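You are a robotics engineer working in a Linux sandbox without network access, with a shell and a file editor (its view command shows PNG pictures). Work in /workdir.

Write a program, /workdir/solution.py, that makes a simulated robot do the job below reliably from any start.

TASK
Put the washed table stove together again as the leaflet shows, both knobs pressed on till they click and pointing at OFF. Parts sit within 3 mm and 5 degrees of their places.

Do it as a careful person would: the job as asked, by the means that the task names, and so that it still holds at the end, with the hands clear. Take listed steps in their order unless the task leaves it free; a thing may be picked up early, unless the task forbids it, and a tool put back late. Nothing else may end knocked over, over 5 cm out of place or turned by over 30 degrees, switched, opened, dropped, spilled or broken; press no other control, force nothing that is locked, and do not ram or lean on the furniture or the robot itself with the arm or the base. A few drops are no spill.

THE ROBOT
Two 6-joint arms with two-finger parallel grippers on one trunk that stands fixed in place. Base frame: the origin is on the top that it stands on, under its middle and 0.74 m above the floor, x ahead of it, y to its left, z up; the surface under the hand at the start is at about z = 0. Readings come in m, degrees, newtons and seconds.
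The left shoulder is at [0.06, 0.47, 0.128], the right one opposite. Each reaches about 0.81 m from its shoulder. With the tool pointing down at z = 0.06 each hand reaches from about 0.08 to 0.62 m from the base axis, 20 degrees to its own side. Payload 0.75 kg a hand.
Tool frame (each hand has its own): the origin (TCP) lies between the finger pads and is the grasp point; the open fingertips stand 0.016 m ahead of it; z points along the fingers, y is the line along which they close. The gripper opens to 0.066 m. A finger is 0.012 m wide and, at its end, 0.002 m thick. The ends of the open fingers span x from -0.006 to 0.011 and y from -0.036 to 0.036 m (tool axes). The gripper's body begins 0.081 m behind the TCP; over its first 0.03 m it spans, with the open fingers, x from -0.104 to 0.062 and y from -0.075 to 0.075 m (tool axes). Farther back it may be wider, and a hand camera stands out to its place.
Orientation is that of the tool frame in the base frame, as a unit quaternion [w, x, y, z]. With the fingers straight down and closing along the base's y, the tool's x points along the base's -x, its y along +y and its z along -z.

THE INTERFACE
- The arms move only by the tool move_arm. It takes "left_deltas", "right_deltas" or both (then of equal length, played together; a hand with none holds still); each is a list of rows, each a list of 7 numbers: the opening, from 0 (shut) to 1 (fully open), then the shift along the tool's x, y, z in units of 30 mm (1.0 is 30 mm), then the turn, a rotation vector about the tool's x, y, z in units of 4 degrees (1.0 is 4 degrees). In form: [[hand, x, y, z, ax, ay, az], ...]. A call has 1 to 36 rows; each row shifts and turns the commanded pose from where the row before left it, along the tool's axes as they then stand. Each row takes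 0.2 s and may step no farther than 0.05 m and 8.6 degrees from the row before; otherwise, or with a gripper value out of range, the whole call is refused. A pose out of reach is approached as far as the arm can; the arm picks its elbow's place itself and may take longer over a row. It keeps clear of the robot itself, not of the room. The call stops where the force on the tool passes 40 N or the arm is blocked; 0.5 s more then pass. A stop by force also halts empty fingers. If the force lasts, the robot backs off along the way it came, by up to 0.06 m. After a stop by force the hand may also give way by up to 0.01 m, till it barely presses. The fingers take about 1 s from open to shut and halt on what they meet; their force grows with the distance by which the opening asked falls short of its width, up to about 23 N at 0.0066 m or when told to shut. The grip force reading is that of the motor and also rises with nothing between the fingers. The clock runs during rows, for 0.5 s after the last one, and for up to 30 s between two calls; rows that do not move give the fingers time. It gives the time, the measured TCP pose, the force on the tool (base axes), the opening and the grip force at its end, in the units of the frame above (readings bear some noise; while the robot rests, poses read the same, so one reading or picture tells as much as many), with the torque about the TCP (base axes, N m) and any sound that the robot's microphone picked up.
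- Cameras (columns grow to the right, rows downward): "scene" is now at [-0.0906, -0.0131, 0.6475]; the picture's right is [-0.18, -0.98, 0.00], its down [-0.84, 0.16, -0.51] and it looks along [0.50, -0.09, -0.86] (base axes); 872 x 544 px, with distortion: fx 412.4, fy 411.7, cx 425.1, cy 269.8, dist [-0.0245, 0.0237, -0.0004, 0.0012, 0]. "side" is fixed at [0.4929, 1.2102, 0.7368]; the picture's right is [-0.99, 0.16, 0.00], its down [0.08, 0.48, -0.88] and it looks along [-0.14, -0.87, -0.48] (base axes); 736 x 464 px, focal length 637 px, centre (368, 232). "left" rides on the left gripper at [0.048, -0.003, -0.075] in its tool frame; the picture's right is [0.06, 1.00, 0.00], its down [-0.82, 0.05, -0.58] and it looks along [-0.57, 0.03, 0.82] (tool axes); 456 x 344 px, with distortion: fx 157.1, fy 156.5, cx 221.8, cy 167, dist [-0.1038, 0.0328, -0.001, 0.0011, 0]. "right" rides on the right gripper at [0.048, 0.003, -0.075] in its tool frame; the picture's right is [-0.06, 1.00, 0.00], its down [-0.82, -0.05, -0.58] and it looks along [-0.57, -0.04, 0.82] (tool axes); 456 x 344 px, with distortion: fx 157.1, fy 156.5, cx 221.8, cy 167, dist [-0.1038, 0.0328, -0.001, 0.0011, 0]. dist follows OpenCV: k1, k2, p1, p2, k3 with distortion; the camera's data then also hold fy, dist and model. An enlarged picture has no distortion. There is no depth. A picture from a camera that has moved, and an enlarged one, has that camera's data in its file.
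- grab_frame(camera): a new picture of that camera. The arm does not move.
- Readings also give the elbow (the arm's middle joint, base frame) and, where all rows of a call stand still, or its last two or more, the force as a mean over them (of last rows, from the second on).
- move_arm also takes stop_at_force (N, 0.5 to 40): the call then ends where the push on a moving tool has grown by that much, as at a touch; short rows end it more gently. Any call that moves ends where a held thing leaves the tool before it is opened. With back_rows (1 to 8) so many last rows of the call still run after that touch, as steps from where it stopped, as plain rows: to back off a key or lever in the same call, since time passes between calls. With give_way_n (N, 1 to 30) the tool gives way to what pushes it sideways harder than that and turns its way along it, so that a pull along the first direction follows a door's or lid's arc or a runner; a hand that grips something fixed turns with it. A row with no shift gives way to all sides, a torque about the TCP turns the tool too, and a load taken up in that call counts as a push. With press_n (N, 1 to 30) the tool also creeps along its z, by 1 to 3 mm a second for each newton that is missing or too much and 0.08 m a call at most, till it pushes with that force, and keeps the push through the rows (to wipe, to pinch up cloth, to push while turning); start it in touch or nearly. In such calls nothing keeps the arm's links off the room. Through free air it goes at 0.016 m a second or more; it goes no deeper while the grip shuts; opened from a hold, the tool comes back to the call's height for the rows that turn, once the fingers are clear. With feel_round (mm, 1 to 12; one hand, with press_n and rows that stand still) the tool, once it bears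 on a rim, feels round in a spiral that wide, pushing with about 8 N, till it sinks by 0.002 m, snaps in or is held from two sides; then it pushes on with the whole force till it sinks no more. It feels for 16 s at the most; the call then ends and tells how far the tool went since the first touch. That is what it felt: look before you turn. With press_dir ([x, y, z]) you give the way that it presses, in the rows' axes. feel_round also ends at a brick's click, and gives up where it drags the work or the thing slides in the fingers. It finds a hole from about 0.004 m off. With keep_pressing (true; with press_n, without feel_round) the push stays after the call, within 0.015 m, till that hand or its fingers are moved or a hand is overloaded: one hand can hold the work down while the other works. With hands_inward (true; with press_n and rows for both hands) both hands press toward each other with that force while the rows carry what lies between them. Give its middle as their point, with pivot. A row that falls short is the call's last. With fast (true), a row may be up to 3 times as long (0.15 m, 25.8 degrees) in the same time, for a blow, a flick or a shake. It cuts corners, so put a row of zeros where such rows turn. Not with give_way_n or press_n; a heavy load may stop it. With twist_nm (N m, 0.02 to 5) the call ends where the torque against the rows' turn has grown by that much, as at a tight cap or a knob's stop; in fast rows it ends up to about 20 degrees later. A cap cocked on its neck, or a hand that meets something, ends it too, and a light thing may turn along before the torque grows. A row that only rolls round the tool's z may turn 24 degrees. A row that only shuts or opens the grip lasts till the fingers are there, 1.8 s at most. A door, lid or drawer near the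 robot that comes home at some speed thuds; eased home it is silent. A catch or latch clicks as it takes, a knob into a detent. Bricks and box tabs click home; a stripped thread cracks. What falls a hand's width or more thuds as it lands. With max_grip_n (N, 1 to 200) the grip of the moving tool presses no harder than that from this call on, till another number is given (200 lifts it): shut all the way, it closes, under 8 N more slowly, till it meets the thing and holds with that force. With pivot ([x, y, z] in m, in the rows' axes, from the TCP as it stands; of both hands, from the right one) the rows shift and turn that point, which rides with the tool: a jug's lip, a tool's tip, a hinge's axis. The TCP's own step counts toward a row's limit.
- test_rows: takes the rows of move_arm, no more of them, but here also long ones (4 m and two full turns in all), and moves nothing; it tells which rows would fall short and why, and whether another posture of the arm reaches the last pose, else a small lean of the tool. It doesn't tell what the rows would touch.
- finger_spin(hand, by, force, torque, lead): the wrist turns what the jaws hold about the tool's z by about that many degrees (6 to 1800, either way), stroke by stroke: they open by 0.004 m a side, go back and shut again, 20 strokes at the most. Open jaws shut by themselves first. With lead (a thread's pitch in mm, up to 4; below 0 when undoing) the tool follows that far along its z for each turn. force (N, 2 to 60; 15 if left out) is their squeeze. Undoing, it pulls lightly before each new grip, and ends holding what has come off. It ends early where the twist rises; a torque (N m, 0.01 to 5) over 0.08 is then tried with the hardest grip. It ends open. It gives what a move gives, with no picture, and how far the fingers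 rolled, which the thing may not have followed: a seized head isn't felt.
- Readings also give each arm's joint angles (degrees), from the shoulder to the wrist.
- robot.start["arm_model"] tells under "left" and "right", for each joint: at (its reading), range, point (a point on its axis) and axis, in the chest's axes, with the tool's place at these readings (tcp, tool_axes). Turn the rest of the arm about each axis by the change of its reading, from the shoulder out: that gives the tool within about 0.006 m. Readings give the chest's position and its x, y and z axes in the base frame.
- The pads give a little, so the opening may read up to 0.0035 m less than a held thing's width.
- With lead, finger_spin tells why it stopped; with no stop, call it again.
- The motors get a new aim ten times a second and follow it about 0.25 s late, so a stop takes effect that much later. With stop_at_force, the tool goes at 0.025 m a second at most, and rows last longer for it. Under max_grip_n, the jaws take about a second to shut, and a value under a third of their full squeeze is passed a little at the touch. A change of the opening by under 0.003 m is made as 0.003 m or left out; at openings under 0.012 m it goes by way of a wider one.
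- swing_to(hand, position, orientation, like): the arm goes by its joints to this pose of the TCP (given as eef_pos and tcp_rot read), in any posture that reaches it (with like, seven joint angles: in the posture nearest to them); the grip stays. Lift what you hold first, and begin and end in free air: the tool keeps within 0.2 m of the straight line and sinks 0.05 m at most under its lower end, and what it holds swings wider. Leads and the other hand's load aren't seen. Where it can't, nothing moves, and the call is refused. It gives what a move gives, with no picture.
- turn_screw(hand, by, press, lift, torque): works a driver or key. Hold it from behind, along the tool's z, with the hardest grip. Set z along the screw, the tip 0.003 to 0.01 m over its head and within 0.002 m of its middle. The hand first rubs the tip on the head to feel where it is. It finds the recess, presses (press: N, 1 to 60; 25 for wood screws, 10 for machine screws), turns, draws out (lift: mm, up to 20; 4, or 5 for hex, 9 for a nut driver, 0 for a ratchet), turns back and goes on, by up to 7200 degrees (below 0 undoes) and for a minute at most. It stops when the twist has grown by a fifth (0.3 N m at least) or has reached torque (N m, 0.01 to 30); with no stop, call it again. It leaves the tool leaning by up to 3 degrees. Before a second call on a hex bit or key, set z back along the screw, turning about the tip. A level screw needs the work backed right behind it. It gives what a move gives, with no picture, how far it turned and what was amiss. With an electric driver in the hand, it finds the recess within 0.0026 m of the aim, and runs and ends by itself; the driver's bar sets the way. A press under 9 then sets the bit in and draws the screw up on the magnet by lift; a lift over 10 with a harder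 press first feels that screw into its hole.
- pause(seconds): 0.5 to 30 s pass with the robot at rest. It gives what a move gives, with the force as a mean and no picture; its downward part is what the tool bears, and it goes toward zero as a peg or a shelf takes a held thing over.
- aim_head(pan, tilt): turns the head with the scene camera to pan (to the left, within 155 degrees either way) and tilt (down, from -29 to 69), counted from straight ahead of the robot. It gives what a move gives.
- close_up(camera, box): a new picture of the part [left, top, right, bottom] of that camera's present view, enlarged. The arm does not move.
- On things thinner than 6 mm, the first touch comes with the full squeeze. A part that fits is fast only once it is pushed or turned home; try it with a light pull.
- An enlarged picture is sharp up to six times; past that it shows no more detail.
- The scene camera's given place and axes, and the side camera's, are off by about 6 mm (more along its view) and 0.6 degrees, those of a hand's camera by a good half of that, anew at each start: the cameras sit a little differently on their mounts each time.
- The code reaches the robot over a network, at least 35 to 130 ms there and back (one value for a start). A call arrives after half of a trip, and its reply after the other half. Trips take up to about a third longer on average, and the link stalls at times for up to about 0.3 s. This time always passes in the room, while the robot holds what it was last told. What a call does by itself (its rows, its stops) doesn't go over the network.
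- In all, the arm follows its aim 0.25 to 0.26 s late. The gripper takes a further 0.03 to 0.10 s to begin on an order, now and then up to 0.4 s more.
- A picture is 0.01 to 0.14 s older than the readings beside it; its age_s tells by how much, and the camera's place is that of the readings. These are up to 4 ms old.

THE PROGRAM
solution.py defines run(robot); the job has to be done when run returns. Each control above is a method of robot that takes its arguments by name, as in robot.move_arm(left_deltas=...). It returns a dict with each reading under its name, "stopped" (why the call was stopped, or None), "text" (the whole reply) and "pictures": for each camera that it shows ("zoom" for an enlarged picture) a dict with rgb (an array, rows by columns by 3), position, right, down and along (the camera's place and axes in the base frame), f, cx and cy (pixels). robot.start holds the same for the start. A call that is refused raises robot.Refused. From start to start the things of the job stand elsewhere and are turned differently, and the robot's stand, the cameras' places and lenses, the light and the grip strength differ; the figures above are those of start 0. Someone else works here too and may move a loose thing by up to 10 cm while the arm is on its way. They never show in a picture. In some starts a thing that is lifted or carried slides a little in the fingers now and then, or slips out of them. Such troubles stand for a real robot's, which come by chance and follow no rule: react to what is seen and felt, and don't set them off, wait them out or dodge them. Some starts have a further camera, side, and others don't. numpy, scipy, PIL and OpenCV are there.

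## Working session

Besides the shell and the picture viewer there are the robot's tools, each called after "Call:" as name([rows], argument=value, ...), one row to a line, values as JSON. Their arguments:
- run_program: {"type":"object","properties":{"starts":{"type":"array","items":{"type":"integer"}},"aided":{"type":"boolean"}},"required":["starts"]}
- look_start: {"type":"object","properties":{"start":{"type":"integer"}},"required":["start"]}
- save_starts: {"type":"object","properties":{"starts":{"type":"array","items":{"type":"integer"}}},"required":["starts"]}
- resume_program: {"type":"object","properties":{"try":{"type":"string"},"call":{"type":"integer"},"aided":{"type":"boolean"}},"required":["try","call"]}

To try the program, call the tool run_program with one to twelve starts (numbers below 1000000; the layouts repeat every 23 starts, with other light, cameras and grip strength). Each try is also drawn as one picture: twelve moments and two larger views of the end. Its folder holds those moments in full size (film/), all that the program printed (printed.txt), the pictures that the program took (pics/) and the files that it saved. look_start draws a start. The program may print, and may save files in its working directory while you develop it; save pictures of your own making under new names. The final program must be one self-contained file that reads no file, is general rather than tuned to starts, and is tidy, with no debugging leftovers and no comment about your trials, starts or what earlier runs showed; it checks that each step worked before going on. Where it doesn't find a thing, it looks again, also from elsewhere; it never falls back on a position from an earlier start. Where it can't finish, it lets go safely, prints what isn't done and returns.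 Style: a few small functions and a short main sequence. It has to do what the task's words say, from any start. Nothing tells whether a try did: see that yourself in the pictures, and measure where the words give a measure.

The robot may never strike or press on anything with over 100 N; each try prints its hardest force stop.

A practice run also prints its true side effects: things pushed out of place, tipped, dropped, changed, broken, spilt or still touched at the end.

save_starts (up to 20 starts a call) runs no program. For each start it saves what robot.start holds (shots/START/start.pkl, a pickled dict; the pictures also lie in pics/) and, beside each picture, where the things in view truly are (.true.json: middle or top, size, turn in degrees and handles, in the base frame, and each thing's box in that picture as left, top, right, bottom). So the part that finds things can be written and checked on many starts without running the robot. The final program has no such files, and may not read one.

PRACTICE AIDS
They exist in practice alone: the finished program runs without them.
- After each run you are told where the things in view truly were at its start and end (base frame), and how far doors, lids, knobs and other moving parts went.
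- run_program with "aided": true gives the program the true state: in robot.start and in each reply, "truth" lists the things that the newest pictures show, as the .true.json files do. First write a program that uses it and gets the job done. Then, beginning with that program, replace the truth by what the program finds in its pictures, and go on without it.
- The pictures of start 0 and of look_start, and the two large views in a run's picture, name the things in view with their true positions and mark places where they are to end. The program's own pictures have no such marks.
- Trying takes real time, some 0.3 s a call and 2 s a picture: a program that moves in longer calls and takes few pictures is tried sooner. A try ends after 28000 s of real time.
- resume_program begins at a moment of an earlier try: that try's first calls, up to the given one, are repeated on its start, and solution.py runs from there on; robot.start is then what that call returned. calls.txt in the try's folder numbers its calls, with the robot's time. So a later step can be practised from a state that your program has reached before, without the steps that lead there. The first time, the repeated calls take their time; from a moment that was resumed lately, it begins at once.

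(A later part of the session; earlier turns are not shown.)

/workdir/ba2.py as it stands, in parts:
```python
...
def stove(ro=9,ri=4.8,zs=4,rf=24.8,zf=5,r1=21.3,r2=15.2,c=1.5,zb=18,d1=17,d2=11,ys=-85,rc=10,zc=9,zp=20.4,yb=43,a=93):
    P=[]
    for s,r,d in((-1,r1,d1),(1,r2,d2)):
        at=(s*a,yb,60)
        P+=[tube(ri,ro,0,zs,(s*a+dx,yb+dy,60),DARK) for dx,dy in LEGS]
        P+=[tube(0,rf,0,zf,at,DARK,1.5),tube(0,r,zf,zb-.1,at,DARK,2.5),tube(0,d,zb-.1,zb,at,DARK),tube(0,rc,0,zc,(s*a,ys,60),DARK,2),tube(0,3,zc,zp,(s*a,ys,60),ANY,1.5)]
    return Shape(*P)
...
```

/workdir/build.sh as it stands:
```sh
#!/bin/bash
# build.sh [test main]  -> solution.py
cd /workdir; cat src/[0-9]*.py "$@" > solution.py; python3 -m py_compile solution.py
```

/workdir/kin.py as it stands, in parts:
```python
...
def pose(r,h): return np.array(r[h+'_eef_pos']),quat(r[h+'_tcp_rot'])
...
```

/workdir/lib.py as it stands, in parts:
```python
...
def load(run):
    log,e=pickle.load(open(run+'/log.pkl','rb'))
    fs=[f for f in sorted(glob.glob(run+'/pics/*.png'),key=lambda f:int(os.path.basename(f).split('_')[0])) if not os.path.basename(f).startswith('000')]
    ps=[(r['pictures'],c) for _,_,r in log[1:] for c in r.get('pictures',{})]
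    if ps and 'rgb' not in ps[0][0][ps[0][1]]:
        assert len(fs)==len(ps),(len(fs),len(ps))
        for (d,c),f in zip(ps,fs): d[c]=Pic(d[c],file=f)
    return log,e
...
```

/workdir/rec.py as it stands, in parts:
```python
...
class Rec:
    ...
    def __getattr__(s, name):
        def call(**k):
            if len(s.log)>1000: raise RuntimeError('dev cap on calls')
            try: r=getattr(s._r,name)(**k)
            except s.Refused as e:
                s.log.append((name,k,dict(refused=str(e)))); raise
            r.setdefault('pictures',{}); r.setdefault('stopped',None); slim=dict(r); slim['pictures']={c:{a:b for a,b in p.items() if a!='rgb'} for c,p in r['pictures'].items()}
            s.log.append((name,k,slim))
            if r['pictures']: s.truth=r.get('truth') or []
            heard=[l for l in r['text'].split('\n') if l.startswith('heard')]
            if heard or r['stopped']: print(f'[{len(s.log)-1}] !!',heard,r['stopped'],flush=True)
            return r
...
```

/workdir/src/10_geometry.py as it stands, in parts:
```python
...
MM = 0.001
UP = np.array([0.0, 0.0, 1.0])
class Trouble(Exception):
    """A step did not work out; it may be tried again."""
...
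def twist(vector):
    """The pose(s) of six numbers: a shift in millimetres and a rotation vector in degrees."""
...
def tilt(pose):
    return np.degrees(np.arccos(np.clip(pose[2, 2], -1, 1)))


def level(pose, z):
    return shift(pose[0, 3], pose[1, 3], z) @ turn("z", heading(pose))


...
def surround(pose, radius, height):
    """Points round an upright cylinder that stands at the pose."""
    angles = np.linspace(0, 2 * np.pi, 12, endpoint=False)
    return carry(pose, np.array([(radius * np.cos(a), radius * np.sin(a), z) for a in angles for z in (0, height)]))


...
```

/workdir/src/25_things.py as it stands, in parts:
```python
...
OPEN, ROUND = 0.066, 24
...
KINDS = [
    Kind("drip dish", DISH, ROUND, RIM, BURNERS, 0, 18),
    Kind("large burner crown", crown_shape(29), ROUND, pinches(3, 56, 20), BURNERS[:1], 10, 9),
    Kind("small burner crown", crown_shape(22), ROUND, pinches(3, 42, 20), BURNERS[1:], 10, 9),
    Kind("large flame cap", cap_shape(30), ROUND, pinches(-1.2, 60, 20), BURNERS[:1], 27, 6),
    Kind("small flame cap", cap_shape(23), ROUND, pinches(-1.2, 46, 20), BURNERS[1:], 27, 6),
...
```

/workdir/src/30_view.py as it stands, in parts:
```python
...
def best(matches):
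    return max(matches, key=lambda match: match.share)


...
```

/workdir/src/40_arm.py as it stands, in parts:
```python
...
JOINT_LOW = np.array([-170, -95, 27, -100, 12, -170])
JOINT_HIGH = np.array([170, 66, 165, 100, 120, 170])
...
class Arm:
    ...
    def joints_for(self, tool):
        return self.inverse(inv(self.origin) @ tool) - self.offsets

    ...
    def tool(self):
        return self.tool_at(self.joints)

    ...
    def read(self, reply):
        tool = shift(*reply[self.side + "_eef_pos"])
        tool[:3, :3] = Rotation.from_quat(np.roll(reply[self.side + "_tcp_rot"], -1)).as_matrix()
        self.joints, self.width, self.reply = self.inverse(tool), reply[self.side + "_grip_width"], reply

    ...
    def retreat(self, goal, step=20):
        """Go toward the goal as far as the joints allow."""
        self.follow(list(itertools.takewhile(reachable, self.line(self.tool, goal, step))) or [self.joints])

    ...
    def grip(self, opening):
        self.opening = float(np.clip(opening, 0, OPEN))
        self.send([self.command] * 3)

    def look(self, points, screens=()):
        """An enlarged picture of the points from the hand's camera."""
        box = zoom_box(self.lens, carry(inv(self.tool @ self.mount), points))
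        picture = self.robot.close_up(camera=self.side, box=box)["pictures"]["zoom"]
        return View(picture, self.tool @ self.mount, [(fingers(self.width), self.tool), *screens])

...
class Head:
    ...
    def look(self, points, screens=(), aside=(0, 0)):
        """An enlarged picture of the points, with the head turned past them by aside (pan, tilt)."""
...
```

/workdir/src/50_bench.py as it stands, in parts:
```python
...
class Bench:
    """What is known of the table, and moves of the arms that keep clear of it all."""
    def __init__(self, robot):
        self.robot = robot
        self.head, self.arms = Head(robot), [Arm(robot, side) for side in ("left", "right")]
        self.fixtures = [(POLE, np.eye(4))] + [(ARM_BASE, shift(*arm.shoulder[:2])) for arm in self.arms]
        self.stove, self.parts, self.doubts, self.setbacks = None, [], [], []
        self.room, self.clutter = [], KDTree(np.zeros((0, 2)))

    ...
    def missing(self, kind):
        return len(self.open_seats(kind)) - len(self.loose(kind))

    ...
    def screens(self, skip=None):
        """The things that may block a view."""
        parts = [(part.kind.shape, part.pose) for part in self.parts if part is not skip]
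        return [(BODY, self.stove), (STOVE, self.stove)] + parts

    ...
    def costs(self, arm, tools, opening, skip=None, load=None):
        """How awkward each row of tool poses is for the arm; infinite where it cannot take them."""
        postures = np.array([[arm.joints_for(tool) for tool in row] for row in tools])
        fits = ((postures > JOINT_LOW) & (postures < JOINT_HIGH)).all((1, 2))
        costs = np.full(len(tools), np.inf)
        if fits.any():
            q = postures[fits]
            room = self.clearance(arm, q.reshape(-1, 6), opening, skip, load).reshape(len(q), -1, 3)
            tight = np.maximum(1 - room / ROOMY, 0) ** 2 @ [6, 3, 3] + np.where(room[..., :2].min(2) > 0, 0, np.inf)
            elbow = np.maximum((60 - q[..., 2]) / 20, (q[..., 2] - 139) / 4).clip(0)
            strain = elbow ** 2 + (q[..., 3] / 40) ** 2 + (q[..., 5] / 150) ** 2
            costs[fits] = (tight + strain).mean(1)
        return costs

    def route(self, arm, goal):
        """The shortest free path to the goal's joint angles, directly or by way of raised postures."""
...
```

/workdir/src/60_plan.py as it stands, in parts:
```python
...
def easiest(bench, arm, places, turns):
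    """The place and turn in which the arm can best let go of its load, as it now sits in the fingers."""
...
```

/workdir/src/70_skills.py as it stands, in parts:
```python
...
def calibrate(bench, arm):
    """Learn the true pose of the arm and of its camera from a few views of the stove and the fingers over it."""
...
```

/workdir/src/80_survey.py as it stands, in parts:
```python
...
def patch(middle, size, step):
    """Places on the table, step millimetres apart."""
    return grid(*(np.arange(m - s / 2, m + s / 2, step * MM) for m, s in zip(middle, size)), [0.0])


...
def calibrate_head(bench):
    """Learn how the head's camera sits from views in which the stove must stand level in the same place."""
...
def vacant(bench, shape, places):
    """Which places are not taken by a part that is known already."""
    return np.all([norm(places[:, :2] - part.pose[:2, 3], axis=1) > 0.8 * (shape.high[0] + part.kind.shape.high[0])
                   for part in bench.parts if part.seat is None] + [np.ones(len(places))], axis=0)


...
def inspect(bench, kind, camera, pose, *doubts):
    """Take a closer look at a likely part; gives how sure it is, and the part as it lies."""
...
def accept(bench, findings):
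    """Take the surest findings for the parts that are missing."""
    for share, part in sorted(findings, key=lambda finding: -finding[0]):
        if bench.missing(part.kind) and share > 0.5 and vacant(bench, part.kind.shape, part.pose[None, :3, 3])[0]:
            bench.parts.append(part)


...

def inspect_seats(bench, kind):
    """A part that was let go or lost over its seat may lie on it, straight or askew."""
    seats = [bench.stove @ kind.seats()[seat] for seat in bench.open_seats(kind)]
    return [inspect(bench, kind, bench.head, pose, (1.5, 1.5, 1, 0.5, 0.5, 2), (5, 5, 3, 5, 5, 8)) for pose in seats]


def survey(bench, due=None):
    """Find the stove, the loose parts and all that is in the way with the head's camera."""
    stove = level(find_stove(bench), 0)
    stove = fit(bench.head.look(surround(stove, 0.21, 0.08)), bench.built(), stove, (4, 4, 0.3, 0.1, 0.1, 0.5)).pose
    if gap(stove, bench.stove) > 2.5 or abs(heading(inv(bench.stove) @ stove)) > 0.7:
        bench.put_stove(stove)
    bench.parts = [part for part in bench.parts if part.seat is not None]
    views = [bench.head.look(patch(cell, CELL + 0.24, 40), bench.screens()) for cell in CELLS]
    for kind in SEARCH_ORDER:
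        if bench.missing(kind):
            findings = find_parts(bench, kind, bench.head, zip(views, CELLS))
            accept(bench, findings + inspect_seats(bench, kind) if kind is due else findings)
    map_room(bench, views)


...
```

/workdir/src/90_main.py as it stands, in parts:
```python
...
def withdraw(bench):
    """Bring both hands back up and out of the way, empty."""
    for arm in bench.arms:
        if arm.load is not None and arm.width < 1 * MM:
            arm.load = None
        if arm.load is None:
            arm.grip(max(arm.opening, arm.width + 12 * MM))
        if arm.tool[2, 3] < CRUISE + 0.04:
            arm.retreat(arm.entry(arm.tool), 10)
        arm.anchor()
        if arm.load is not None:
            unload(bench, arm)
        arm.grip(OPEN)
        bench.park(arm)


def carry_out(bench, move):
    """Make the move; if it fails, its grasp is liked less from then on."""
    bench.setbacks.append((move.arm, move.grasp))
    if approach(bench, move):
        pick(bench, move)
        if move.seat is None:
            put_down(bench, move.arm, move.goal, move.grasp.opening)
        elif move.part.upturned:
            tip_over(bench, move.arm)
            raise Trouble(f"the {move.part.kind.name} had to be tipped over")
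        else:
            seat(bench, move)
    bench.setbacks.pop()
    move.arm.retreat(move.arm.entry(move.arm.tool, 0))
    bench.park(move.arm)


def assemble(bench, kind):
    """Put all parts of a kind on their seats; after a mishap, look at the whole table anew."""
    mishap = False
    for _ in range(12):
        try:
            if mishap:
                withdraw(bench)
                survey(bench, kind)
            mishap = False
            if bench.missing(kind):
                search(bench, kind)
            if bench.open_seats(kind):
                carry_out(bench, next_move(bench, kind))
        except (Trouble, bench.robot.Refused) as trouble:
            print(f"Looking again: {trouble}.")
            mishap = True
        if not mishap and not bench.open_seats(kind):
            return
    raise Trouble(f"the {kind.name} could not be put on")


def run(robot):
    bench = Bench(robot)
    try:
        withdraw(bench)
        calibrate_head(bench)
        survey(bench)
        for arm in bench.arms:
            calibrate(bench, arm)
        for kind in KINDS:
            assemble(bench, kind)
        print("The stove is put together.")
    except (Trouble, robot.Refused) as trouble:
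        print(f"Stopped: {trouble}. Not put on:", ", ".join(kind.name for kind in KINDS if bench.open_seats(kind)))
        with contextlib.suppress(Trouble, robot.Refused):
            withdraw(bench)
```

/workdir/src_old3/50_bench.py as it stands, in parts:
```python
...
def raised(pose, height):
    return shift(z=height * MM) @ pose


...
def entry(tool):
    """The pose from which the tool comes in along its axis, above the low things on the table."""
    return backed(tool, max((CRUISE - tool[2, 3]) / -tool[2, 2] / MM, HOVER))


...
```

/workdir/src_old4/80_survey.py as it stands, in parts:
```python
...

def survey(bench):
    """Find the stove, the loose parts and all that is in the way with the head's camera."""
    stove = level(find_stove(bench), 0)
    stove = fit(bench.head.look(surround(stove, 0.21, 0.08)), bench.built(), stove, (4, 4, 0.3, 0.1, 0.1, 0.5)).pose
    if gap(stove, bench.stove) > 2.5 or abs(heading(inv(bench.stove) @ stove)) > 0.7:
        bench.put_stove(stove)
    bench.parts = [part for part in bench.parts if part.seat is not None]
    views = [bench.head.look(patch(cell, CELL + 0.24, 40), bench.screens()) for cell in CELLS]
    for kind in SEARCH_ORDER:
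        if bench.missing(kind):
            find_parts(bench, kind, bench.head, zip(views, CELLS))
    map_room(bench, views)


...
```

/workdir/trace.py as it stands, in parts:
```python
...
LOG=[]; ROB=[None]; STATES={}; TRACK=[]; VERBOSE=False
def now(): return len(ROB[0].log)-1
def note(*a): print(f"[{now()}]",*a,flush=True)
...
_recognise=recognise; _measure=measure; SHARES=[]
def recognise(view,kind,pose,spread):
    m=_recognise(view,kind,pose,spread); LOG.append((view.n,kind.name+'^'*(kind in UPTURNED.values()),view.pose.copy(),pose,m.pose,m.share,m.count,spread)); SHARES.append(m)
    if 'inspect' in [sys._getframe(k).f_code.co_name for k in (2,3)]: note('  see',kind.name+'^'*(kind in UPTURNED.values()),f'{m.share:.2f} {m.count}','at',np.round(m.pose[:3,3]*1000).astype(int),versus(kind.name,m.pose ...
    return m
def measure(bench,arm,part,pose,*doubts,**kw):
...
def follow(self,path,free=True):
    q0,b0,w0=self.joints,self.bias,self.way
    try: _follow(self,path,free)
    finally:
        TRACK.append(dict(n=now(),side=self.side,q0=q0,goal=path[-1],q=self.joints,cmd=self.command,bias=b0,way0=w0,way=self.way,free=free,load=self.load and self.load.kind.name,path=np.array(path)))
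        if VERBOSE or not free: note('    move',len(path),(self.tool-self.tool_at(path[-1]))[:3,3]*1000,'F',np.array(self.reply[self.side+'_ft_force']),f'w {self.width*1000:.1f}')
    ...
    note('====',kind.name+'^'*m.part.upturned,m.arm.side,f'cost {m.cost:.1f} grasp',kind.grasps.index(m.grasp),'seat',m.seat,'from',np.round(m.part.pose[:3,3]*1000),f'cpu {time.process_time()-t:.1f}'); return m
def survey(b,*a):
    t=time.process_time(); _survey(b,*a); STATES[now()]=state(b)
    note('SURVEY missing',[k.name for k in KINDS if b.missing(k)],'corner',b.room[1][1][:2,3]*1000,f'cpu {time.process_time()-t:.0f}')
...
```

View /workdir/runs/022_start60/film.png

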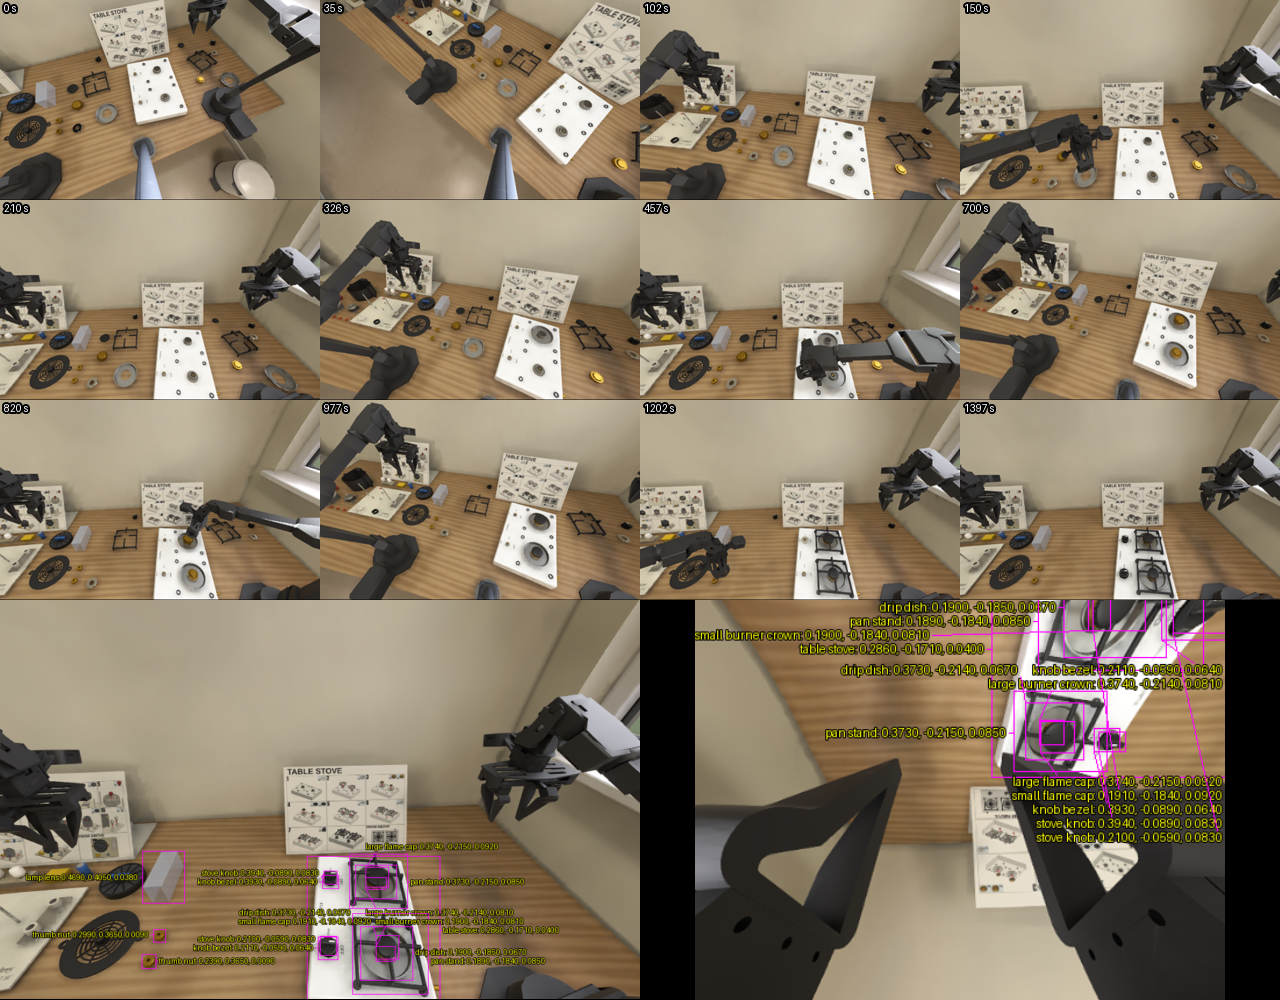

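```bash
cd /workdir && python3 - <<'E'
def sub(f,a,b):
    s=open(f).read(); assert a in s,(f,a); open(f,'w').write(s.replace(a,b))
f='src/80_survey.py'
s=open(f).read(); i=s.index('def inspect_seats'); j=s.index('def survey(')
s=s[:i]+'''def find_fallen(bench, kind, pose):
    """Inspect what lies at or below the pose where a part was last known; it may lean on something."""
    view = bench.head.look(surround(level(pose, 0), kind.shape.reach + 0.07, 0.09), bench.screens())
    random, guesses = np.random.default_rng(0), [pose]
    for z in np.linspace(0, min(pose[2, 3], 0.09), 150):
        guesses.append(level(pose, z) @ twist(random.normal(size=6) * (25, 25, 0, 15, 15, 10)))
    match = best([recognise(view, kind, guess, (8, 8, 8, 6, 6, 4)) for guess in guesses])
    share, part = inspect(bench, kind, bench.head, match.pose, (2, 2, 2, 2, 2, 2))
    return share - 0.08, part


'''+s[j:]
open(f,'w').write(s)
sub(f,'def survey(bench, due=None):','def survey(bench):')
sub(f,'''            accept(bench, findings + inspect_seats(bench, kind) if kind is due else findings)
''','''            if bench.latest is not None and bench.latest.kind.name == kind.name:
                findings.append(find_fallen(bench, kind, bench.latest.pose))
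            accept(bench, findings)
''')
sub(f,'''        if bench.missing(part.kind) and share > 0.5 and vacant(bench, part.kind.shape, part.pose[None, :3, 3])[0]:
''','''        apart = all(norm((part.pose - other.pose)[:3, 3]) > 25 * MM for other in bench.parts if other.seat is None)
        if bench.missing(part.kind) and share > 0.5 and apart:
''')
sub('src/50_bench.py','''        self.stove, self.parts, self.doubts, self.setbacks = None, [], [], []
''','''        self.stove, self.parts, self.latest = None, [], None
        self.doubts, self.setbacks = [], []
''')
sub('src/50_bench.py','''            fits = ''','''            fits = ''') if 0 else None
sub('src/50_bench.py','''fits = ((postures > JOINT_LOW) & (postures < JOINT_HIGH)).all((1, 2))''','''fits = np.array([np.all((row > JOINT_LOW) & (row < JOINT_HIGH)) for row in postures], bool)''')
f='src/90_main.py'
sub(f,'survey(bench, kind)','survey(bench)')
sub(f,'''            arm.load = None
        if arm.load is None:''','''            arm.load.pose, arm.load = arm.tool @ arm.hold, None
        if arm.load is None:''')
sub(f,'''    bench.setbacks.append((move.arm, move.grasp))
''','''    bench.latest = move.part
    bench.setbacks.append((move.arm, move.grasp))
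''')
sub(f,'''    mishap = False
    for _ in range(12):''','''    mishap = bench.missing(kind) > 0
    for _ in range(12):''')
sub('rec.py','len(s.log)>1000','len(s.log)>1400')
sub('trace.py',"m=_recognise(view,kind,pose,spread); LOG","m=_recognise(view,kind,pose,spread)\n    if spread[0]==8: return m\n    LOG")
E
cat > t11.py <<'E'
_seat=seat; DROPS=dict(n=0,rng=None,done=set(),fails=0)
def seat(bench,move):
    arm,part=move.arm,move.part; key=(part.kind.name,move.seat); rng=DROPS['rng']
    if key in DROPS['done'] or rng.random()>(0.8 if part.kind.turns==4 or part.kind is KINDS[0] else 0.45) or now()>1150:
        DROPS['done'].add(key); DROPS['fails']=0; return _seat(bench,move)
    DROPS['done'].add(key)
    goal=easiest(bench,arm,[move.goal],part.kind.turns); path=bench.route(arm,arm.joints_for(arm.entry(goal@inv(arm.hold))))
    arm.follow(path[:max(1,int(len(path)*rng.uniform(0.2,0.75)))]); P=arm.tool@arm.hold
    arm.grip(OPEN); arm.retreat(raised(arm.tool,20)); part.pose=P; arm.load=None
    withdraw(bench); bench.head.look(patch(P[:2,3],(0.4,0.4),40))
    T=[t for t in ROB[0].truth if t['name']==part.kind.name]
    t=min(T,key=lambda t:norm(t['centre'][:2]-P[:2,3])) if T else None
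    note('DROP',part.kind.name,np.round(P[:3,3]*1000),f'tilt {tilt(P):.0f}','stove',np.round((inv(bench.stove)@P)[:2,3]*1000),'->',t and (t['centre'],t['tilt'],round(norm(t['centre'][:2]-P[:2,3])*1000)))
    raise Trouble('test drop')
_sv=survey
def survey(b):
    DROPS['fails']+=1
    if DROPS['fails']>3: raise RuntimeError('GIVE UP')
    _sv(b)
def main(robot):
    bench=Bench(robot); withdraw(bench); calibrate_head(bench); survey(bench)
    for arm in bench.arms: calibrate(bench,arm)
    DROPS['rng']=np.random.default_rng(int(abs(bench.stove[0,3])*1e7))
    for kind in KINDS[:6]: assemble(bench,kind)
    note('DONE')
E
./build.sh rec.py trace.py t11.py
```

```text
(no output)
```

Call:
run_program(starts=[92,93,94,95,96,97,98,99,100,101,102,103], aided=true)

```text
start 92: the program ran to its end; ended at 1264 s after 797 calls; force stops 0; side effects: none; picture: runs/023_start92/film.png
truly, at the start (base frame, m): table stove middle [0.265, -0.057, 0.04], turned -178.0 degrees; drip dish middle [0.188, 0.198, 0.007], turned 62.0 degrees; large burner crown middle [0.131, 0.33, 0.011], turned 66.0 degrees; large flame cap middle [0.36, 0.395, 0.005], turned 48.0 degrees; pan stand middle [0.384, 0.191, 0.025], turned 179.0 degrees; knob bezel middle [0.61, 0.339, 0.004], turned 116.0 degrees; drip dish middle [0.163, -0.324, 0.007], turned 29.0 degrees; small burner crown middle [0.168, -0.562, 0.011], turned -59.0 degrees; small flame cap middle [0.557, -0.406, 0.005], turned 155.0 degrees; pan stand middle [0.405, -0.405, 0.025], turned -116.0 degrees; knob bezel middle [0.422, -0.555, 0.004], turned 28.0 degrees; stove knob middle [0.563, 0.209, 0.014], turned 26.0 degrees; stove knob middle [0.493, -0.623, 0.014], turned 168.0 degrees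; lamp lens middle [0.469, 0.505, 0.038], turned -90.0 degrees; thumb nut middle [0.299, 0.465, 0.009], turned -90.0 degrees; thumb nut middle [0.239, 0.465, 0.009], turned -90.0 degrees
truly, at the end (base frame, m): table stove middle [0.265, -0.057, 0.04], turned -178.0 degrees; drip dish middle [0.36, -0.083, 0.067], turned -107.0 degrees; large burner crown middle [0.36, -0.083, 0.081], turned -81.0 degrees; large flame cap middle [0.425, 0.111, 0.021], turned -144.0 degrees; pan stand middle [0.384, 0.192, 0.025], turned 179.0 degrees; knob bezel middle [0.61, 0.339, 0.004], turned 116.0 degrees; drip dish middle [0.173, -0.089, 0.067], turned 0.0 degrees; small burner crown middle [0.173, -0.089, 0.081], turned 32.0 degrees; small flame cap middle [0.557, -0.406, 0.005], turned 155.0 degrees; pan stand middle [0.405, -0.405, 0.025], turned -116.0 degrees; knob bezel middle [0.422, -0.555, 0.004], turned 28.0 degrees; stove knob middle [0.563, 0.209, 0.014], turned 26.0 degrees; stove knob middle [0.493, -0.623, 0.014], turned 168.0 degrees; thumb nut middle [0.299, 0.465, 0.009], turned -90.0 degrees; thumb nut middle [0.239, 0.465, 0.009], turned -90.0 degrees; lamp lens middle [0.469, 0.505, 0.038], turned -90.0 degrees

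start 93: the program ran to its end; ended at 1110 s after 683 calls; force stops 0; side effects: none; picture: runs/023_start93/film.png
truly, at the start (base frame, m): table stove middle [0.358, 0.01, 0.04], turned -90.0 degrees; drip dish middle [0.247, 0.325, 0.007], turned -2.0 degrees; large burner crown middle [0.275, 0.473, 0.011], turned -52.0 degrees; large flame cap middle [0.579, 0.278, 0.005], turned 117.0 degrees; pan stand middle [0.434, 0.3, 0.025], turned -90.0 degrees; knob bezel middle [0.403, 0.42, 0.004], turned 49.0 degrees; drip dish middle [0.111, -0.214, 0.007], turned -21.0 degrees; small burner crown middle [0.558, -0.367, 0.011], turned 11.0 degrees; small flame cap middle [0.427, -0.464, 0.005], turned 18.0 degrees; pan stand middle [0.428, -0.271, 0.025], turned -87.0 degrees; knob bezel middle [0.279, -0.355, 0.004], turned 93.0 degrees; stove knob middle [0.685, 0.302, 0.014], turned -6.0 degrees; stove knob middle [0.624, -0.336, 0.014], turned 147.0 degrees; leaflet middle [0.621, -0.02, 0.133], turned -89.0 degrees
truly, at the end (base frame, m): table stove middle [0.358, 0.01, 0.04], turned -90.0 degrees; drip dish middle [0.386, 0.103, 0.067], turned 93.0 degrees; large burner crown middle [0.406, 0.306, 0.011], turned 63.0 degrees; large flame cap middle [0.579, 0.278, 0.005], turned 117.0 degrees; pan stand middle [0.433, 0.3, 0.025], turned -90.0 degrees; knob bezel middle [0.403, 0.42, 0.004], turned 49.0 degrees; drip dish middle [0.387, -0.083, 0.067], turned -12.0 degrees; small burner crown middle [0.558, -0.367, 0.011], turned 11.0 degrees; small flame cap middle [0.427, -0.464, 0.005], turned 18.0 degrees; pan stand middle [0.428, -0.271, 0.025], turned -87.0 degrees; knob bezel middle [0.279, -0.355, 0.004], turned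 93.0 degrees; stove knob middle [0.685, 0.302, 0.014], turned -6.0 degrees; stove knob middle [0.624, -0.336, 0.014], turned 147.0 degrees; thumb nut middle [0.299, 0.565, 0.009], turned -90.0 degrees; thumb nut middle [0.239, 0.565, 0.009], turned -90.0 degrees; lamp lens middle [0.469, 0.605, 0.038], turned -90.0 degrees

start 94: the program ran to its end; ended at 1350 s after 868 calls; force stops 0; side effects: none; picture: runs/023_start94/film.png
truly, at the start (base frame, m): table stove middle [0.308, -0.048, 0.04], turned -91.0 degrees; drip dish middle [-0.005, 0.147, 0.007], turned -40.0 degrees; large burner crown middle [0.204, 0.411, 0.011], turned 138.0 degrees; large flame cap middle [0.396, 0.41, 0.005], turned -176.0 degrees; pan stand middle [0.381, 0.261, 0.025], turned -95.0 degrees; knob bezel middle [0.183, 0.266, 0.004], turned -114.0 degrees; drip dish middle [0.173, -0.328, 0.007], turned 94.0 degrees; small burner crown middle [0.481, -0.427, 0.011], turned -7.0 degrees; small flame cap middle [0.329, -0.527, 0.005], turned -68.0 degrees; pan stand middle [0.367, -0.335, 0.025], turned -176.0 degrees; knob bezel middle [0.548, -0.273, 0.004], turned 173.0 degrees; stove knob middle [0.534, 0.307, 0.014], turned 78.0 degrees; stove knob middle [0.552, -0.444, 0.014], turned -11.0 degrees; leaflet middle [0.59, -0.003, 0.133], turned -93.0 degrees
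truly, at the end (base frame, m): table stove middle [0.308, -0.048, 0.04], turned -91.0 degrees; drip dish middle [0.338, 0.045, 0.067], turned -49.0 degrees; large burner crown middle [0.338, 0.044, 0.081], turned 17.0 degrees; large flame cap middle [0.407, 0.171, 0.019], turned 158.0 degrees; pan stand middle [0.381, 0.261, 0.025], turned -95.0 degrees; knob bezel middle [0.183, 0.266, 0.004], turned -114.0 degrees; drip dish middle [0.336, -0.141, 0.067], turned 59.0 degrees; small burner crown middle [0.336, -0.141, 0.081], turned 37.0 degrees; small flame cap middle [0.329, -0.527, 0.005], turned -68.0 degrees; pan stand middle [0.367, -0.335, 0.025], turned -176.0 degrees; knob bezel middle [0.548, -0.273, 0.004], turned 173.0 degrees; stove knob middle [0.534, 0.307, 0.014], turned 78.0 degrees; stove knob middle [0.552, -0.444, 0.014], turned -11.0 degrees; lamp lens middle [0.419, 0.555, 0.038], turned -90.0 degrees; thumb nut middle [0.249, 0.515, 0.009], turned -90.0 degrees; thumb nut middle [0.189, 0.515, 0.009], turned -90.0 degrees

start 95: the program ran to its end; ended at 1323 s after 820 calls; force stops 0; side effects: none; picture: runs/023_start95/film.png
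truly, at the start (base frame, m): table stove middle [0.315, 0.01, 0.04], turned -87.0 degrees; drip dish middle [0.249, 0.32, 0.007], turned -100.0 degrees; large burner crown middle [0.487, 0.516, 0.011], turned -110.0 degrees; large flame cap middle [0.202, 0.449, 0.005], turned -124.0 degrees; pan stand middle [0.441, 0.298, 0.025], turned -87.0 degrees; knob bezel middle [0.313, 0.444, 0.004], turned -68.0 degrees; drip dish middle [0.161, -0.284, 0.007], turned -163.0 degrees; small burner crown middle [0.291, -0.387, 0.011], turned 13.0 degrees; small flame cap middle [0.37, -0.515, 0.005], turned -23.0 degrees; pan stand middle [0.439, -0.297, 0.025], turned -74.0 degrees; knob bezel middle [0.273, -0.487, 0.004], turned -39.0 degrees; stove knob middle [0.59, 0.349, 0.014], turned 80.0 degrees; stove knob middle [0.462, -0.47, 0.014], turned -164.0 degrees; leaflet middle [0.657, 0.005, 0.133], turned -92.0 degrees
truly, at the end (base frame, m): table stove middle [0.315, 0.01, 0.04], turned -87.0 degrees; drip dish middle [0.338, 0.106, 0.067], turned -6.0 degrees; large burner crown middle [0.45, 0.303, 0.027], turned -85.0 degrees; large flame cap middle [0.202, 0.449, 0.005], turned -124.0 degrees; pan stand middle [0.44, 0.299, 0.025], turned -87.0 degrees; knob bezel middle [0.313, 0.444, 0.004], turned -68.0 degrees; drip dish middle [0.35, -0.081, 0.067], turned -73.0 degrees; small burner crown middle [0.291, -0.387, 0.011], turned 13.0 degrees; small flame cap middle [0.37, -0.515, 0.005], turned -23.0 degrees; pan stand middle [0.439, -0.297, 0.025], turned -74.0 degrees; knob bezel middle [0.273, -0.487, 0.004], turned -39.0 degrees; stove knob middle [0.59, 0.349, 0.014], turned 80.0 degrees; stove knob middle [0.462, -0.47, 0.014], turned -164.0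 degrees; thumb nut middle [0.299, 0.565, 0.009], turned -90.0 degrees; thumb nut middle [0.239, 0.565, 0.009], turned -90.0 degrees; lamp lens middle [0.469, 0.605, 0.038], turned -90.0 degrees

start 96: the program ran to its end; ended at 1572 s after 1014 calls; force stops 0; side effects: none; picture: runs/023_start96/film.png
truly, at the start (base frame, m): table stove middle [0.313, -0.04, 0.04], turned -90.0 degrees; drip dish middle [0.085, 0.136, 0.007], turned 177.0 degrees; large burner crown middle [0.039, 0.314, 0.011], turned -85.0 degrees; large flame cap middle [0.22, 0.353, 0.005], turned 76.0 degrees; pan stand middle [0.389, 0.257, 0.025], turned 179.0 degrees; knob bezel middle [0.342, 0.441, 0.004], turned -115.0 degrees; drip dish middle [0.07, -0.28, 0.007], turned -59.0 degrees; small burner crown middle [0.271, -0.464, 0.011], turned -24.0 degrees; small flame cap middle [0.563, -0.364, 0.005], turned 106.0 degrees; pan stand middle [0.312, -0.319, 0.025], turned -90.0 degrees; knob bezel middle [0.422, -0.534, 0.004], turned 112.0 degrees; stove knob middle [0.528, 0.314, 0.014], turned -114.0 degrees; stove knob middle [0.464, -0.34, 0.014], turned 63.0 degrees; leaflet middle [0.574, -0.057, 0.133], turned -91.0 degrees
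truly, at the end (base frame, m): table stove middle [0.313, -0.04, 0.04], turned -90.0 degrees; drip dish middle [0.343, 0.053, 0.067], turned -126.0 degrees; large burner crown middle [0.343, 0.053, 0.081], turned -94.0 degrees; large flame cap middle [0.359, 0.216, 0.018], turned -94.0 degrees; pan stand middle [0.389, 0.257, 0.025], turned 179.0 degrees; knob bezel middle [0.342, 0.441, 0.004], turned -115.0 degrees; drip dish middle [0.341, -0.134, 0.067], turned 42.0 degrees; small burner crown middle [0.342, -0.132, 0.081], turned 16.0 degrees; small flame cap middle [0.563, -0.364, 0.005], turned 106.0 degrees; pan stand middle [0.312, -0.319, 0.025], turned -90.0 degrees; knob bezel middle [0.422, -0.534, 0.004], turned 112.0 degrees; stove knob middle [0.528, 0.314, 0.014], turned -114.0 degrees; stove knob middle [0.464, -0.34, 0.014], turned 63.0 degrees; lamp lens middle [0.419, 0.555, 0.038], turned -90.0 degrees; thumb nut middle [0.249, 0.515, 0.009], turned -90.0 degrees; thumb nut middle [0.189, 0.515, 0.009], turned -90.0 degrees

start 97: the program ran to its end; ended at 2084 s after 1258 calls; force stops 0; side effects: none; picture: runs/023_start97/film.png
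truly, at the start (base frame, m): table stove middle [0.277, -0.058, 0.04], turned -175.0 degrees; drip dish middle [0.168, 0.199, 0.007], turned 161.0 degrees; large burner crown middle [0.452, 0.153, 0.011], turned -81.0 degrees; large flame cap middle [0.324, 0.361, 0.005], turned -83.0 degrees; pan stand middle [0.597, 0.258, 0.025], turned -5.0 degrees; knob bezel middle [0.418, 0.335, 0.004], turned 70.0 degrees; drip dish middle [0.452, -0.569, 0.007], turned 89.0 degrees; small burner crown middle [0.193, -0.425, 0.011], turned 164.0 degrees; small flame cap middle [0.498, -0.289, 0.005], turned -154.0 degrees; pan stand middle [0.333, -0.338, 0.025], turned -71.0 degrees; knob bezel middle [0.681, -0.512, 0.004], turned -96.0 degrees; stove knob middle [0.333, 0.272, 0.014], turned -171.0 degrees; stove knob middle [0.491, -0.417, 0.014], turned 177.0 degrees; leaflet middle [0.661, -0.107, 0.133], turned -90.0 degrees
truly, at the end (base frame, m): table stove middle [0.277, -0.058, 0.04], turned -175.0 degrees; drip dish middle [0.371, -0.08, 0.067], turned -17.0 degrees; large burner crown middle [0.371, -0.08, 0.081], turned -91.0 degrees; large flame cap middle [0.372, -0.079, 0.092], turned -56.0 degrees; pan stand middle [0.187, -0.095, 0.085], turned -85.0 degrees; knob bezel middle [0.418, 0.335, 0.004], turned 70.0 degrees; drip dish middle [0.516, -0.101, 0.034], turned -50.0 degrees; small burner crown middle [0.186, -0.093, 0.081], turned -108.0 degrees; small flame cap middle [0.187, -0.093, 0.092], turned -94.0 degrees; pan stand middle [0.372, -0.079, 0.085], turned -85.0 degrees; knob bezel middle [0.681, -0.512, 0.004], turned -96.0 degrees; stove knob middle [0.333, 0.272, 0.014], turned -171.0 degrees; stove knob middle [0.491, -0.417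, 0.014], turned 177.0 degrees; thumb nut middle [0.299, 0.465, 0.009], turned -90.0 degrees; thumb nut middle [0.239, 0.465, 0.009], turned -90.0 degrees; lamp lens middle [0.469, 0.505, 0.038], turned -90.0 degrees

start 98: the program ran to its end; ended at 624 s after 384 calls; force stops 0; side effects: none; picture: runs/023_start98/film.png
truly, at the start (base frame, m): table stove middle [0.217, -0.207, 0.04], turned -179.0 degrees; drip dish middle [0.326, 0.011, 0.007], turned 3.0 degrees; large burner crown middle [0.149, 0.188, 0.011], turned 165.0 degrees; large flame cap middle [0.626, 0.283, 0.005], turned 97.0 degrees; pan stand middle [0.604, 0.136, 0.025], turned -19.0 degrees; knob bezel middle [0.376, 0.161, 0.004], turned 40.0 degrees; drip dish middle [0.231, -0.466, 0.007], turned -161.0 degrees; small burner crown middle [0.284, -0.637, 0.011], turned 168.0 degrees; small flame cap middle [0.61, -0.573, 0.005], turned -72.0 degrees; pan stand middle [0.408, -0.501, 0.025], turned -72.0 degrees; knob bezel middle [0.439, -0.705, 0.004], turned 56.0 degrees; stove knob middle [0.29, 0.21, 0.014], turned -98.0 degrees; stove knob middle [0.51, -0.372, 0.014], turned 81.0 degrees; fan guard middle [0.304, 0.51, 0.011], turned -90.0 degrees; thumb nut middle [0.299, 0.365, 0.009], turned -90.0 degrees; lamp lens middle [0.469, 0.405, 0.038], turned -90.0 degrees
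truly, at the end (base frame, m): table stove middle [0.217, -0.207, 0.04], turned -179.0 degrees; drip dish middle [0.326, 0.011, 0.007], turned 3.0 degrees; large burner crown middle [0.149, 0.188, 0.011], turned 165.0 degrees; large flame cap middle [0.626, 0.283, 0.005], turned 97.0 degrees; pan stand middle [0.604, 0.136, 0.025], turned -19.0 degrees; knob bezel middle [0.376, 0.161, 0.004], turned 40.0 degrees; drip dish middle [0.259, -0.384, 0.007], turned -145.0 degrees; small burner crown middle [0.284, -0.637, 0.011], turned 168.0 degrees; small flame cap middle [0.61, -0.573, 0.005], turned -72.0 degrees; pan stand middle [0.408, -0.501, 0.025], turned -72.0 degrees; knob bezel middle [0.439, -0.705, 0.004], turned 56.0 degrees; stove knob middle [0.29, 0.21, 0.014], turned -98.0 degrees; stove knob middle [0.51, -0.372, 0.014], turned 81.0 degrees; thumb nut middle [0.299, 0.365, 0.009], turned -90.0 degrees; lamp lens middle [0.469, 0.405, 0.038], turned -90.0 degrees; thumb nut middle [0.239, 0.365, 0.009], turned -90.0 degrees

start 99: the program ran to its end; ended at 1248 s after 773 calls; force stops 0; side effects: none; picture: runs/023_start99/film.png
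truly, at the start (base frame, m): table stove middle [0.308, -0.09, 0.04], turned -90.0 degrees; drip dish middle [0.202, 0.2, 0.007], turned 177.0 degrees; large burner crown middle [0.052, 0.222, 0.011], turned 53.0 degrees; large flame cap middle [0.211, 0.373, 0.005], turned -30.0 degrees; pan stand middle [0.358, 0.22, 0.025], turned -96.0 degrees; knob bezel middle [0.377, 0.365, 0.004], turned 97.0 degrees; drip dish middle [0.046, -0.303, 0.007], turned -172.0 degrees; small burner crown middle [0.281, -0.334, 0.011], turned -99.0 degrees; small flame cap middle [0.311, -0.544, 0.005], turned 166.0 degrees; pan stand middle [0.398, -0.375, 0.025], turned -90.0 degrees; knob bezel middle [0.534, -0.505, 0.004], turned 99.0 degrees; stove knob middle [0.637, 0.232, 0.014], turned 91.0 degrees; stove knob middle [0.55, -0.604, 0.014], turned 29.0 degrees; lamp lens middle [0.419, 0.505, 0.038], turned -90.0 degrees; thumb nut middle [0.249, 0.465, 0.009], turned -90.0 degrees; thumb nut middle [0.189, 0.465, 0.009], turned -90.0 degrees
truly, at the end (base frame, m): table stove middle [0.308, -0.09, 0.04], turned -90.0 degrees; drip dish middle [0.337, 0.003, 0.067], turned -132.0 degrees; large burner crown middle [0.338, 0.003, 0.081], turned 67.0 degrees; large flame cap middle [0.337, 0.003, 0.092], turned -165.0 degrees; pan stand middle [0.358, 0.22, 0.025], turned -96.0 degrees; knob bezel middle [0.377, 0.365, 0.004], turned 97.0 degrees; drip dish middle [0.337, -0.182, 0.067], turned 101.0 degrees; small burner crown middle [0.337, -0.183, 0.081], turned -9.0 degrees; small flame cap middle [0.37, -0.414, 0.005], turned -12.0 degrees; pan stand middle [0.398, -0.375, 0.025], turned -90.0 degrees; knob bezel middle [0.534, -0.505, 0.004], turned 99.0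 degrees; stove knob middle [0.637, 0.232, 0.014], turned 91.0 degrees; stove knob middle [0.55, -0.604, 0.014], turned 29.0 degrees; lamp lens middle [0.419, 0.505, 0.038], turned -90.0 degrees; thumb nut middle [0.249, 0.465, 0.009], turned -90.0 degrees; thumb nut middle [0.189, 0.465, 0.009], turned -90.0 degrees

start 100: the program ran to its end; ended at 1494 s after 773 calls; force stops 0; side effects: none; picture: runs/023_start100/film.png
truly, at the start (base frame, m): table stove middle [0.314, -0.03, 0.04], turned 94.0 degrees; drip dish middle [0.232, 0.243, 0.007], turned -94.0 degrees; large burner crown middle [0.199, 0.363, 0.011], turned 43.0 degrees; large flame cap middle [0.371, 0.333, 0.005], turned 177.0 degrees; pan stand middle [0.516, 0.274, 0.025], turned 96.0 degrees; knob bezel middle [0.378, 0.459, 0.004], turned 105.0 degrees; drip dish middle [0.212, -0.367, 0.007], turned 123.0 degrees; small burner crown middle [0.231, -0.534, 0.011], turned -78.0 degrees; small flame cap middle [0.534, -0.434, 0.005], turned -48.0 degrees; pan stand middle [0.384, -0.33, 0.025], turned -90.0 degrees; knob bezel middle [0.408, -0.469, 0.004], turned 146.0 degrees; stove knob middle [0.501, 0.486, 0.014], turned -123.0 degrees; stove knob middle [0.431, -0.552, 0.014], turned -68.0 degrees; lamp lens middle [0.419, 0.555, 0.038], turned -90.0 degrees; thumb nut middle [0.249, 0.515, 0.009], turned -90.0 degrees; thumb nut middle [0.189, 0.515, 0.009], turned -90.0 degrees
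truly, at the end (base frame, m): table stove middle [0.314, -0.03, 0.04], turned 94.0 degrees; drip dish middle [0.278, 0.061, 0.067], turned -80.0 degrees; large burner crown middle [0.292, -0.126, 0.081], turned -136.0 degrees; large flame cap middle [0.292, -0.125, 0.092], turned 169.0 degrees; pan stand middle [0.279, 0.059, 0.085], turned 4.0 degrees; knob bezel middle [0.378, 0.459, 0.004], turned 105.0 degrees; drip dish middle [0.291, -0.124, 0.067], turned -173.0 degrees; small burner crown middle [0.28, 0.061, 0.081], turned -164.0 degrees; small flame cap middle [0.28, 0.061, 0.092], turned 17.0 degrees; pan stand middle [0.33, -0.216, 0.081], turned -30.0 degrees; knob bezel middle [0.408, -0.469, 0.004], turned 146.0 degrees; stove knob middle [0.501, 0.486, 0.014], turned -123.0 degrees; stove knob middle [0.431, -0.552, 0.014], turned -68.0 degrees; lamp lens middle [0.419, 0.555, 0.038], turned -90.0 degrees; thumb nut middle [0.249, 0.515, 0.009], turned -90.0 degrees; thumb nut middle [0.189, 0.515, 0.009], turned -90.0 degrees

start 101: the program ran to its end; ended at 1504 s after 914 calls; force stops 0; side effects: none; picture: runs/023_start101/film.png
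truly, at the start (base frame, m): table stove middle [0.308, -0.04, 0.04], turned -90.0 degrees; drip dish middle [0.215, 0.282, 0.007], turned -125.0 degrees; large burner crown middle [0.043, 0.247, 0.011], turned 107.0 degrees; large flame cap middle [0.479, 0.451, 0.005], turned 66.0 degrees; pan stand middle [0.403, 0.257, 0.025], turned 77.0 degrees; knob bezel middle [0.064, 0.336, 0.004], turned -152.0 degrees; drip dish middle [0.04, -0.281, 0.007], turned 33.0 degrees; small burner crown middle [0.255, -0.386, 0.011], turned 131.0 degrees; small flame cap middle [0.558, -0.415, 0.005], turned 93.0 degrees; pan stand middle [0.383, -0.348, 0.025], turned -93.0 degrees; knob bezel middle [0.444, -0.506, 0.004], turned -8.0 degrees; stove knob middle [0.611, 0.253, 0.014], turned -49.0 degrees; stove knob middle [0.35, -0.573, 0.014], turned 3.0 degrees; leaflet middle [0.598, -0.105, 0.133], turned -86.0 degrees
truly, at the end (base frame, m): table stove middle [0.308, -0.04, 0.04], turned -90.0 degrees; drip dish middle [0.338, 0.053, 0.067], turned -39.0 degrees; large burner crown middle [0.337, 0.054, 0.081], turned -106.0 degrees; large flame cap middle [0.337, 0.054, 0.092], turned 38.0 degrees; pan stand middle [0.337, 0.054, 0.085], turned 90.0 degrees; knob bezel middle [0.064, 0.336, 0.004], turned -152.0 degrees; drip dish middle [0.337, -0.134, 0.067], turned -56.0 degrees; small burner crown middle [0.337, -0.134, 0.081], turned 161.0 degrees; small flame cap middle [0.338, -0.133, 0.092], turned -147.0 degrees; pan stand middle [0.337, -0.132, 0.085], turned 0.0 degrees; knob bezel middle [0.444, -0.506, 0.004], turned -8.0 degrees; stove knob middle [0.611, 0.253, 0.014], turned -49.0 degrees; stove knob middle [0.35, -0.573, 0.014], turned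 3.0 degrees; lamp lens middle [0.419, 0.555, 0.038], turned -90.0 degrees; thumb nut middle [0.249, 0.515, 0.009], turned -90.0 degrees; thumb nut middle [0.189, 0.515, 0.009], turned -90.0 degrees

start 102: the program ran to its end; ended at 1778 s after 1063 calls; force stops 0; side effects: none; picture: runs/023_start102/film.png
truly, at the start (base frame, m): table stove middle [0.37, -0.094, 0.04], turned -86.0 degrees; drip dish middle [0.153, 0.261, 0.007], turned -130.0 degrees; large burner crown middle [0.08, 0.129, 0.011], turned -66.0 degrees; large flame cap middle [0.399, 0.348, 0.005], turned 5.0 degrees; pan stand middle [0.394, 0.218, 0.025], turned -82.0 degrees; knob bezel middle [0.308, 0.382, 0.004], turned -129.0 degrees; drip dish middle [0.232, -0.384, 0.007], turned -103.0 degrees; small burner crown middle [0.126, -0.105, 0.011], turned 79.0 degrees; small flame cap middle [0.186, -0.493, 0.005], turned 83.0 degrees; pan stand middle [0.444, -0.406, 0.025], turned 175.0 degrees; knob bezel middle [0.421, -0.603, 0.004], turned -89.0 degrees; stove knob middle [0.547, 0.238, 0.014], turned 159.0 degrees; stove knob middle [0.562, -0.572, 0.014], turned -159.0 degrees; lamp lens middle [0.469, 0.505, 0.038], turned -90.0 degrees; thumb nut middle [0.299, 0.465, 0.009], turned -90.0 degrees; thumb nut middle [0.239, 0.465, 0.009], turned -90.0 degrees
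truly, at the end (base frame, m): table stove middle [0.37, -0.094, 0.04], turned -86.0 degrees; drip dish middle [0.392, 0.001, 0.067], turned -175.0 degrees; large burner crown middle [0.392, 0.001, 0.081], turned -77.0 degrees; large flame cap middle [0.392, 0.0, 0.092], turned 160.0 degrees; pan stand middle [0.391, 0.001, 0.085], turned -176.0 degrees; knob bezel middle [0.308, 0.382, 0.004], turned -129.0 degrees; drip dish middle [0.407, -0.184, 0.067], turned 52.0 degrees; small burner crown middle [0.406, -0.184, 0.081], turned 39.0 degrees; small flame cap middle [0.406, -0.185, 0.092], turned -166.0 degrees; pan stand middle [0.407, -0.184, 0.085], turned -176.0 degrees; knob bezel middle [0.421, -0.603, 0.004], turned -89.0 degrees; stove knob middle [0.547, 0.238, 0.014], turned 159.0 degrees; stove knob middle [0.562, -0.572, 0.014], turned -159.0 degrees; thumb nut middle [0.299, 0.465, 0.009], turned -90.0 degrees; thumb nut middle [0.239, 0.465, 0.009], turned -90.0 degrees; lamp lens middle [0.469, 0.505, 0.038], turned -90.0 degrees

start 103: the program ran to its end; ended at 1433 s after 891 calls; force stops 0; side effects: none; picture: runs/023_start103/film.png
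truly, at the start (base frame, m): table stove middle [0.297, -0.117, 0.04], turned 175.0 degrees; drip dish middle [0.075, 0.122, 0.007], turned -83.0 degrees; large burner crown middle [0.306, 0.356, 0.011], turned 153.0 degrees; large flame cap middle [0.401, 0.334, 0.005], turned 144.0 degrees; pan stand middle [0.436, 0.193, 0.025], turned 176.0 degrees; knob bezel middle [0.251, 0.175, 0.004], turned 76.0 degrees; drip dish middle [0.215, -0.458, 0.007], turned -15.0 degrees; small burner crown middle [0.352, -0.577, 0.011], turned -59.0 degrees; small flame cap middle [0.527, -0.321, 0.005], turned 61.0 degrees; pan stand middle [0.387, -0.398, 0.025], turned -108.0 degrees; knob bezel middle [0.241, -0.57, 0.004], turned 178.0 degrees; stove knob middle [0.617, 0.217, 0.014], turned -31.0 degrees; stove knob middle [0.544, -0.462, 0.014], turned 151.0 degrees; thumb nut middle [0.299, 0.465, 0.009], turned -90.0 degrees; thumb nut middle [0.239, 0.465, 0.009], turned -90.0 degrees; lamp lens middle [0.469, 0.505, 0.038], turned -90.0 degrees
truly, at the end (base frame, m): table stove middle [0.297, -0.117, 0.04], turned 175.0 degrees; drip dish middle [0.201, -0.138, 0.067], turned 57.0 degrees; large burner crown middle [0.296, 0.147, 0.011], turned -68.0 degrees; large flame cap middle [0.401, 0.334, 0.005], turned 144.0 degrees; pan stand middle [0.436, 0.193, 0.025], turned 176.0 degrees; knob bezel middle [0.251, 0.175, 0.004], turned 76.0 degrees; drip dish middle [0.387, -0.154, 0.067], turned 66.0 degrees; small burner crown middle [0.352, -0.577, 0.011], turned -59.0 degrees; small flame cap middle [0.527, -0.321, 0.005], turned 61.0 degrees; pan stand middle [0.387, -0.398, 0.025], turned -108.0 degrees; knob bezel middle [0.241, -0.57, 0.004], turned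 178.0 degrees; stove knob middle [0.617, 0.217, 0.014], turned -31.0 degrees; stove knob middle [0.544, -0.462, 0.014], turned 151.0 degrees; thumb nut middle [0.299, 0.465, 0.009], turned -90.0 degrees; thumb nut middle [0.239, 0.465, 0.009], turned -90.0 degrees; lamp lens middle [0.469, 0.505, 0.038], turned -90.0 degrees
```

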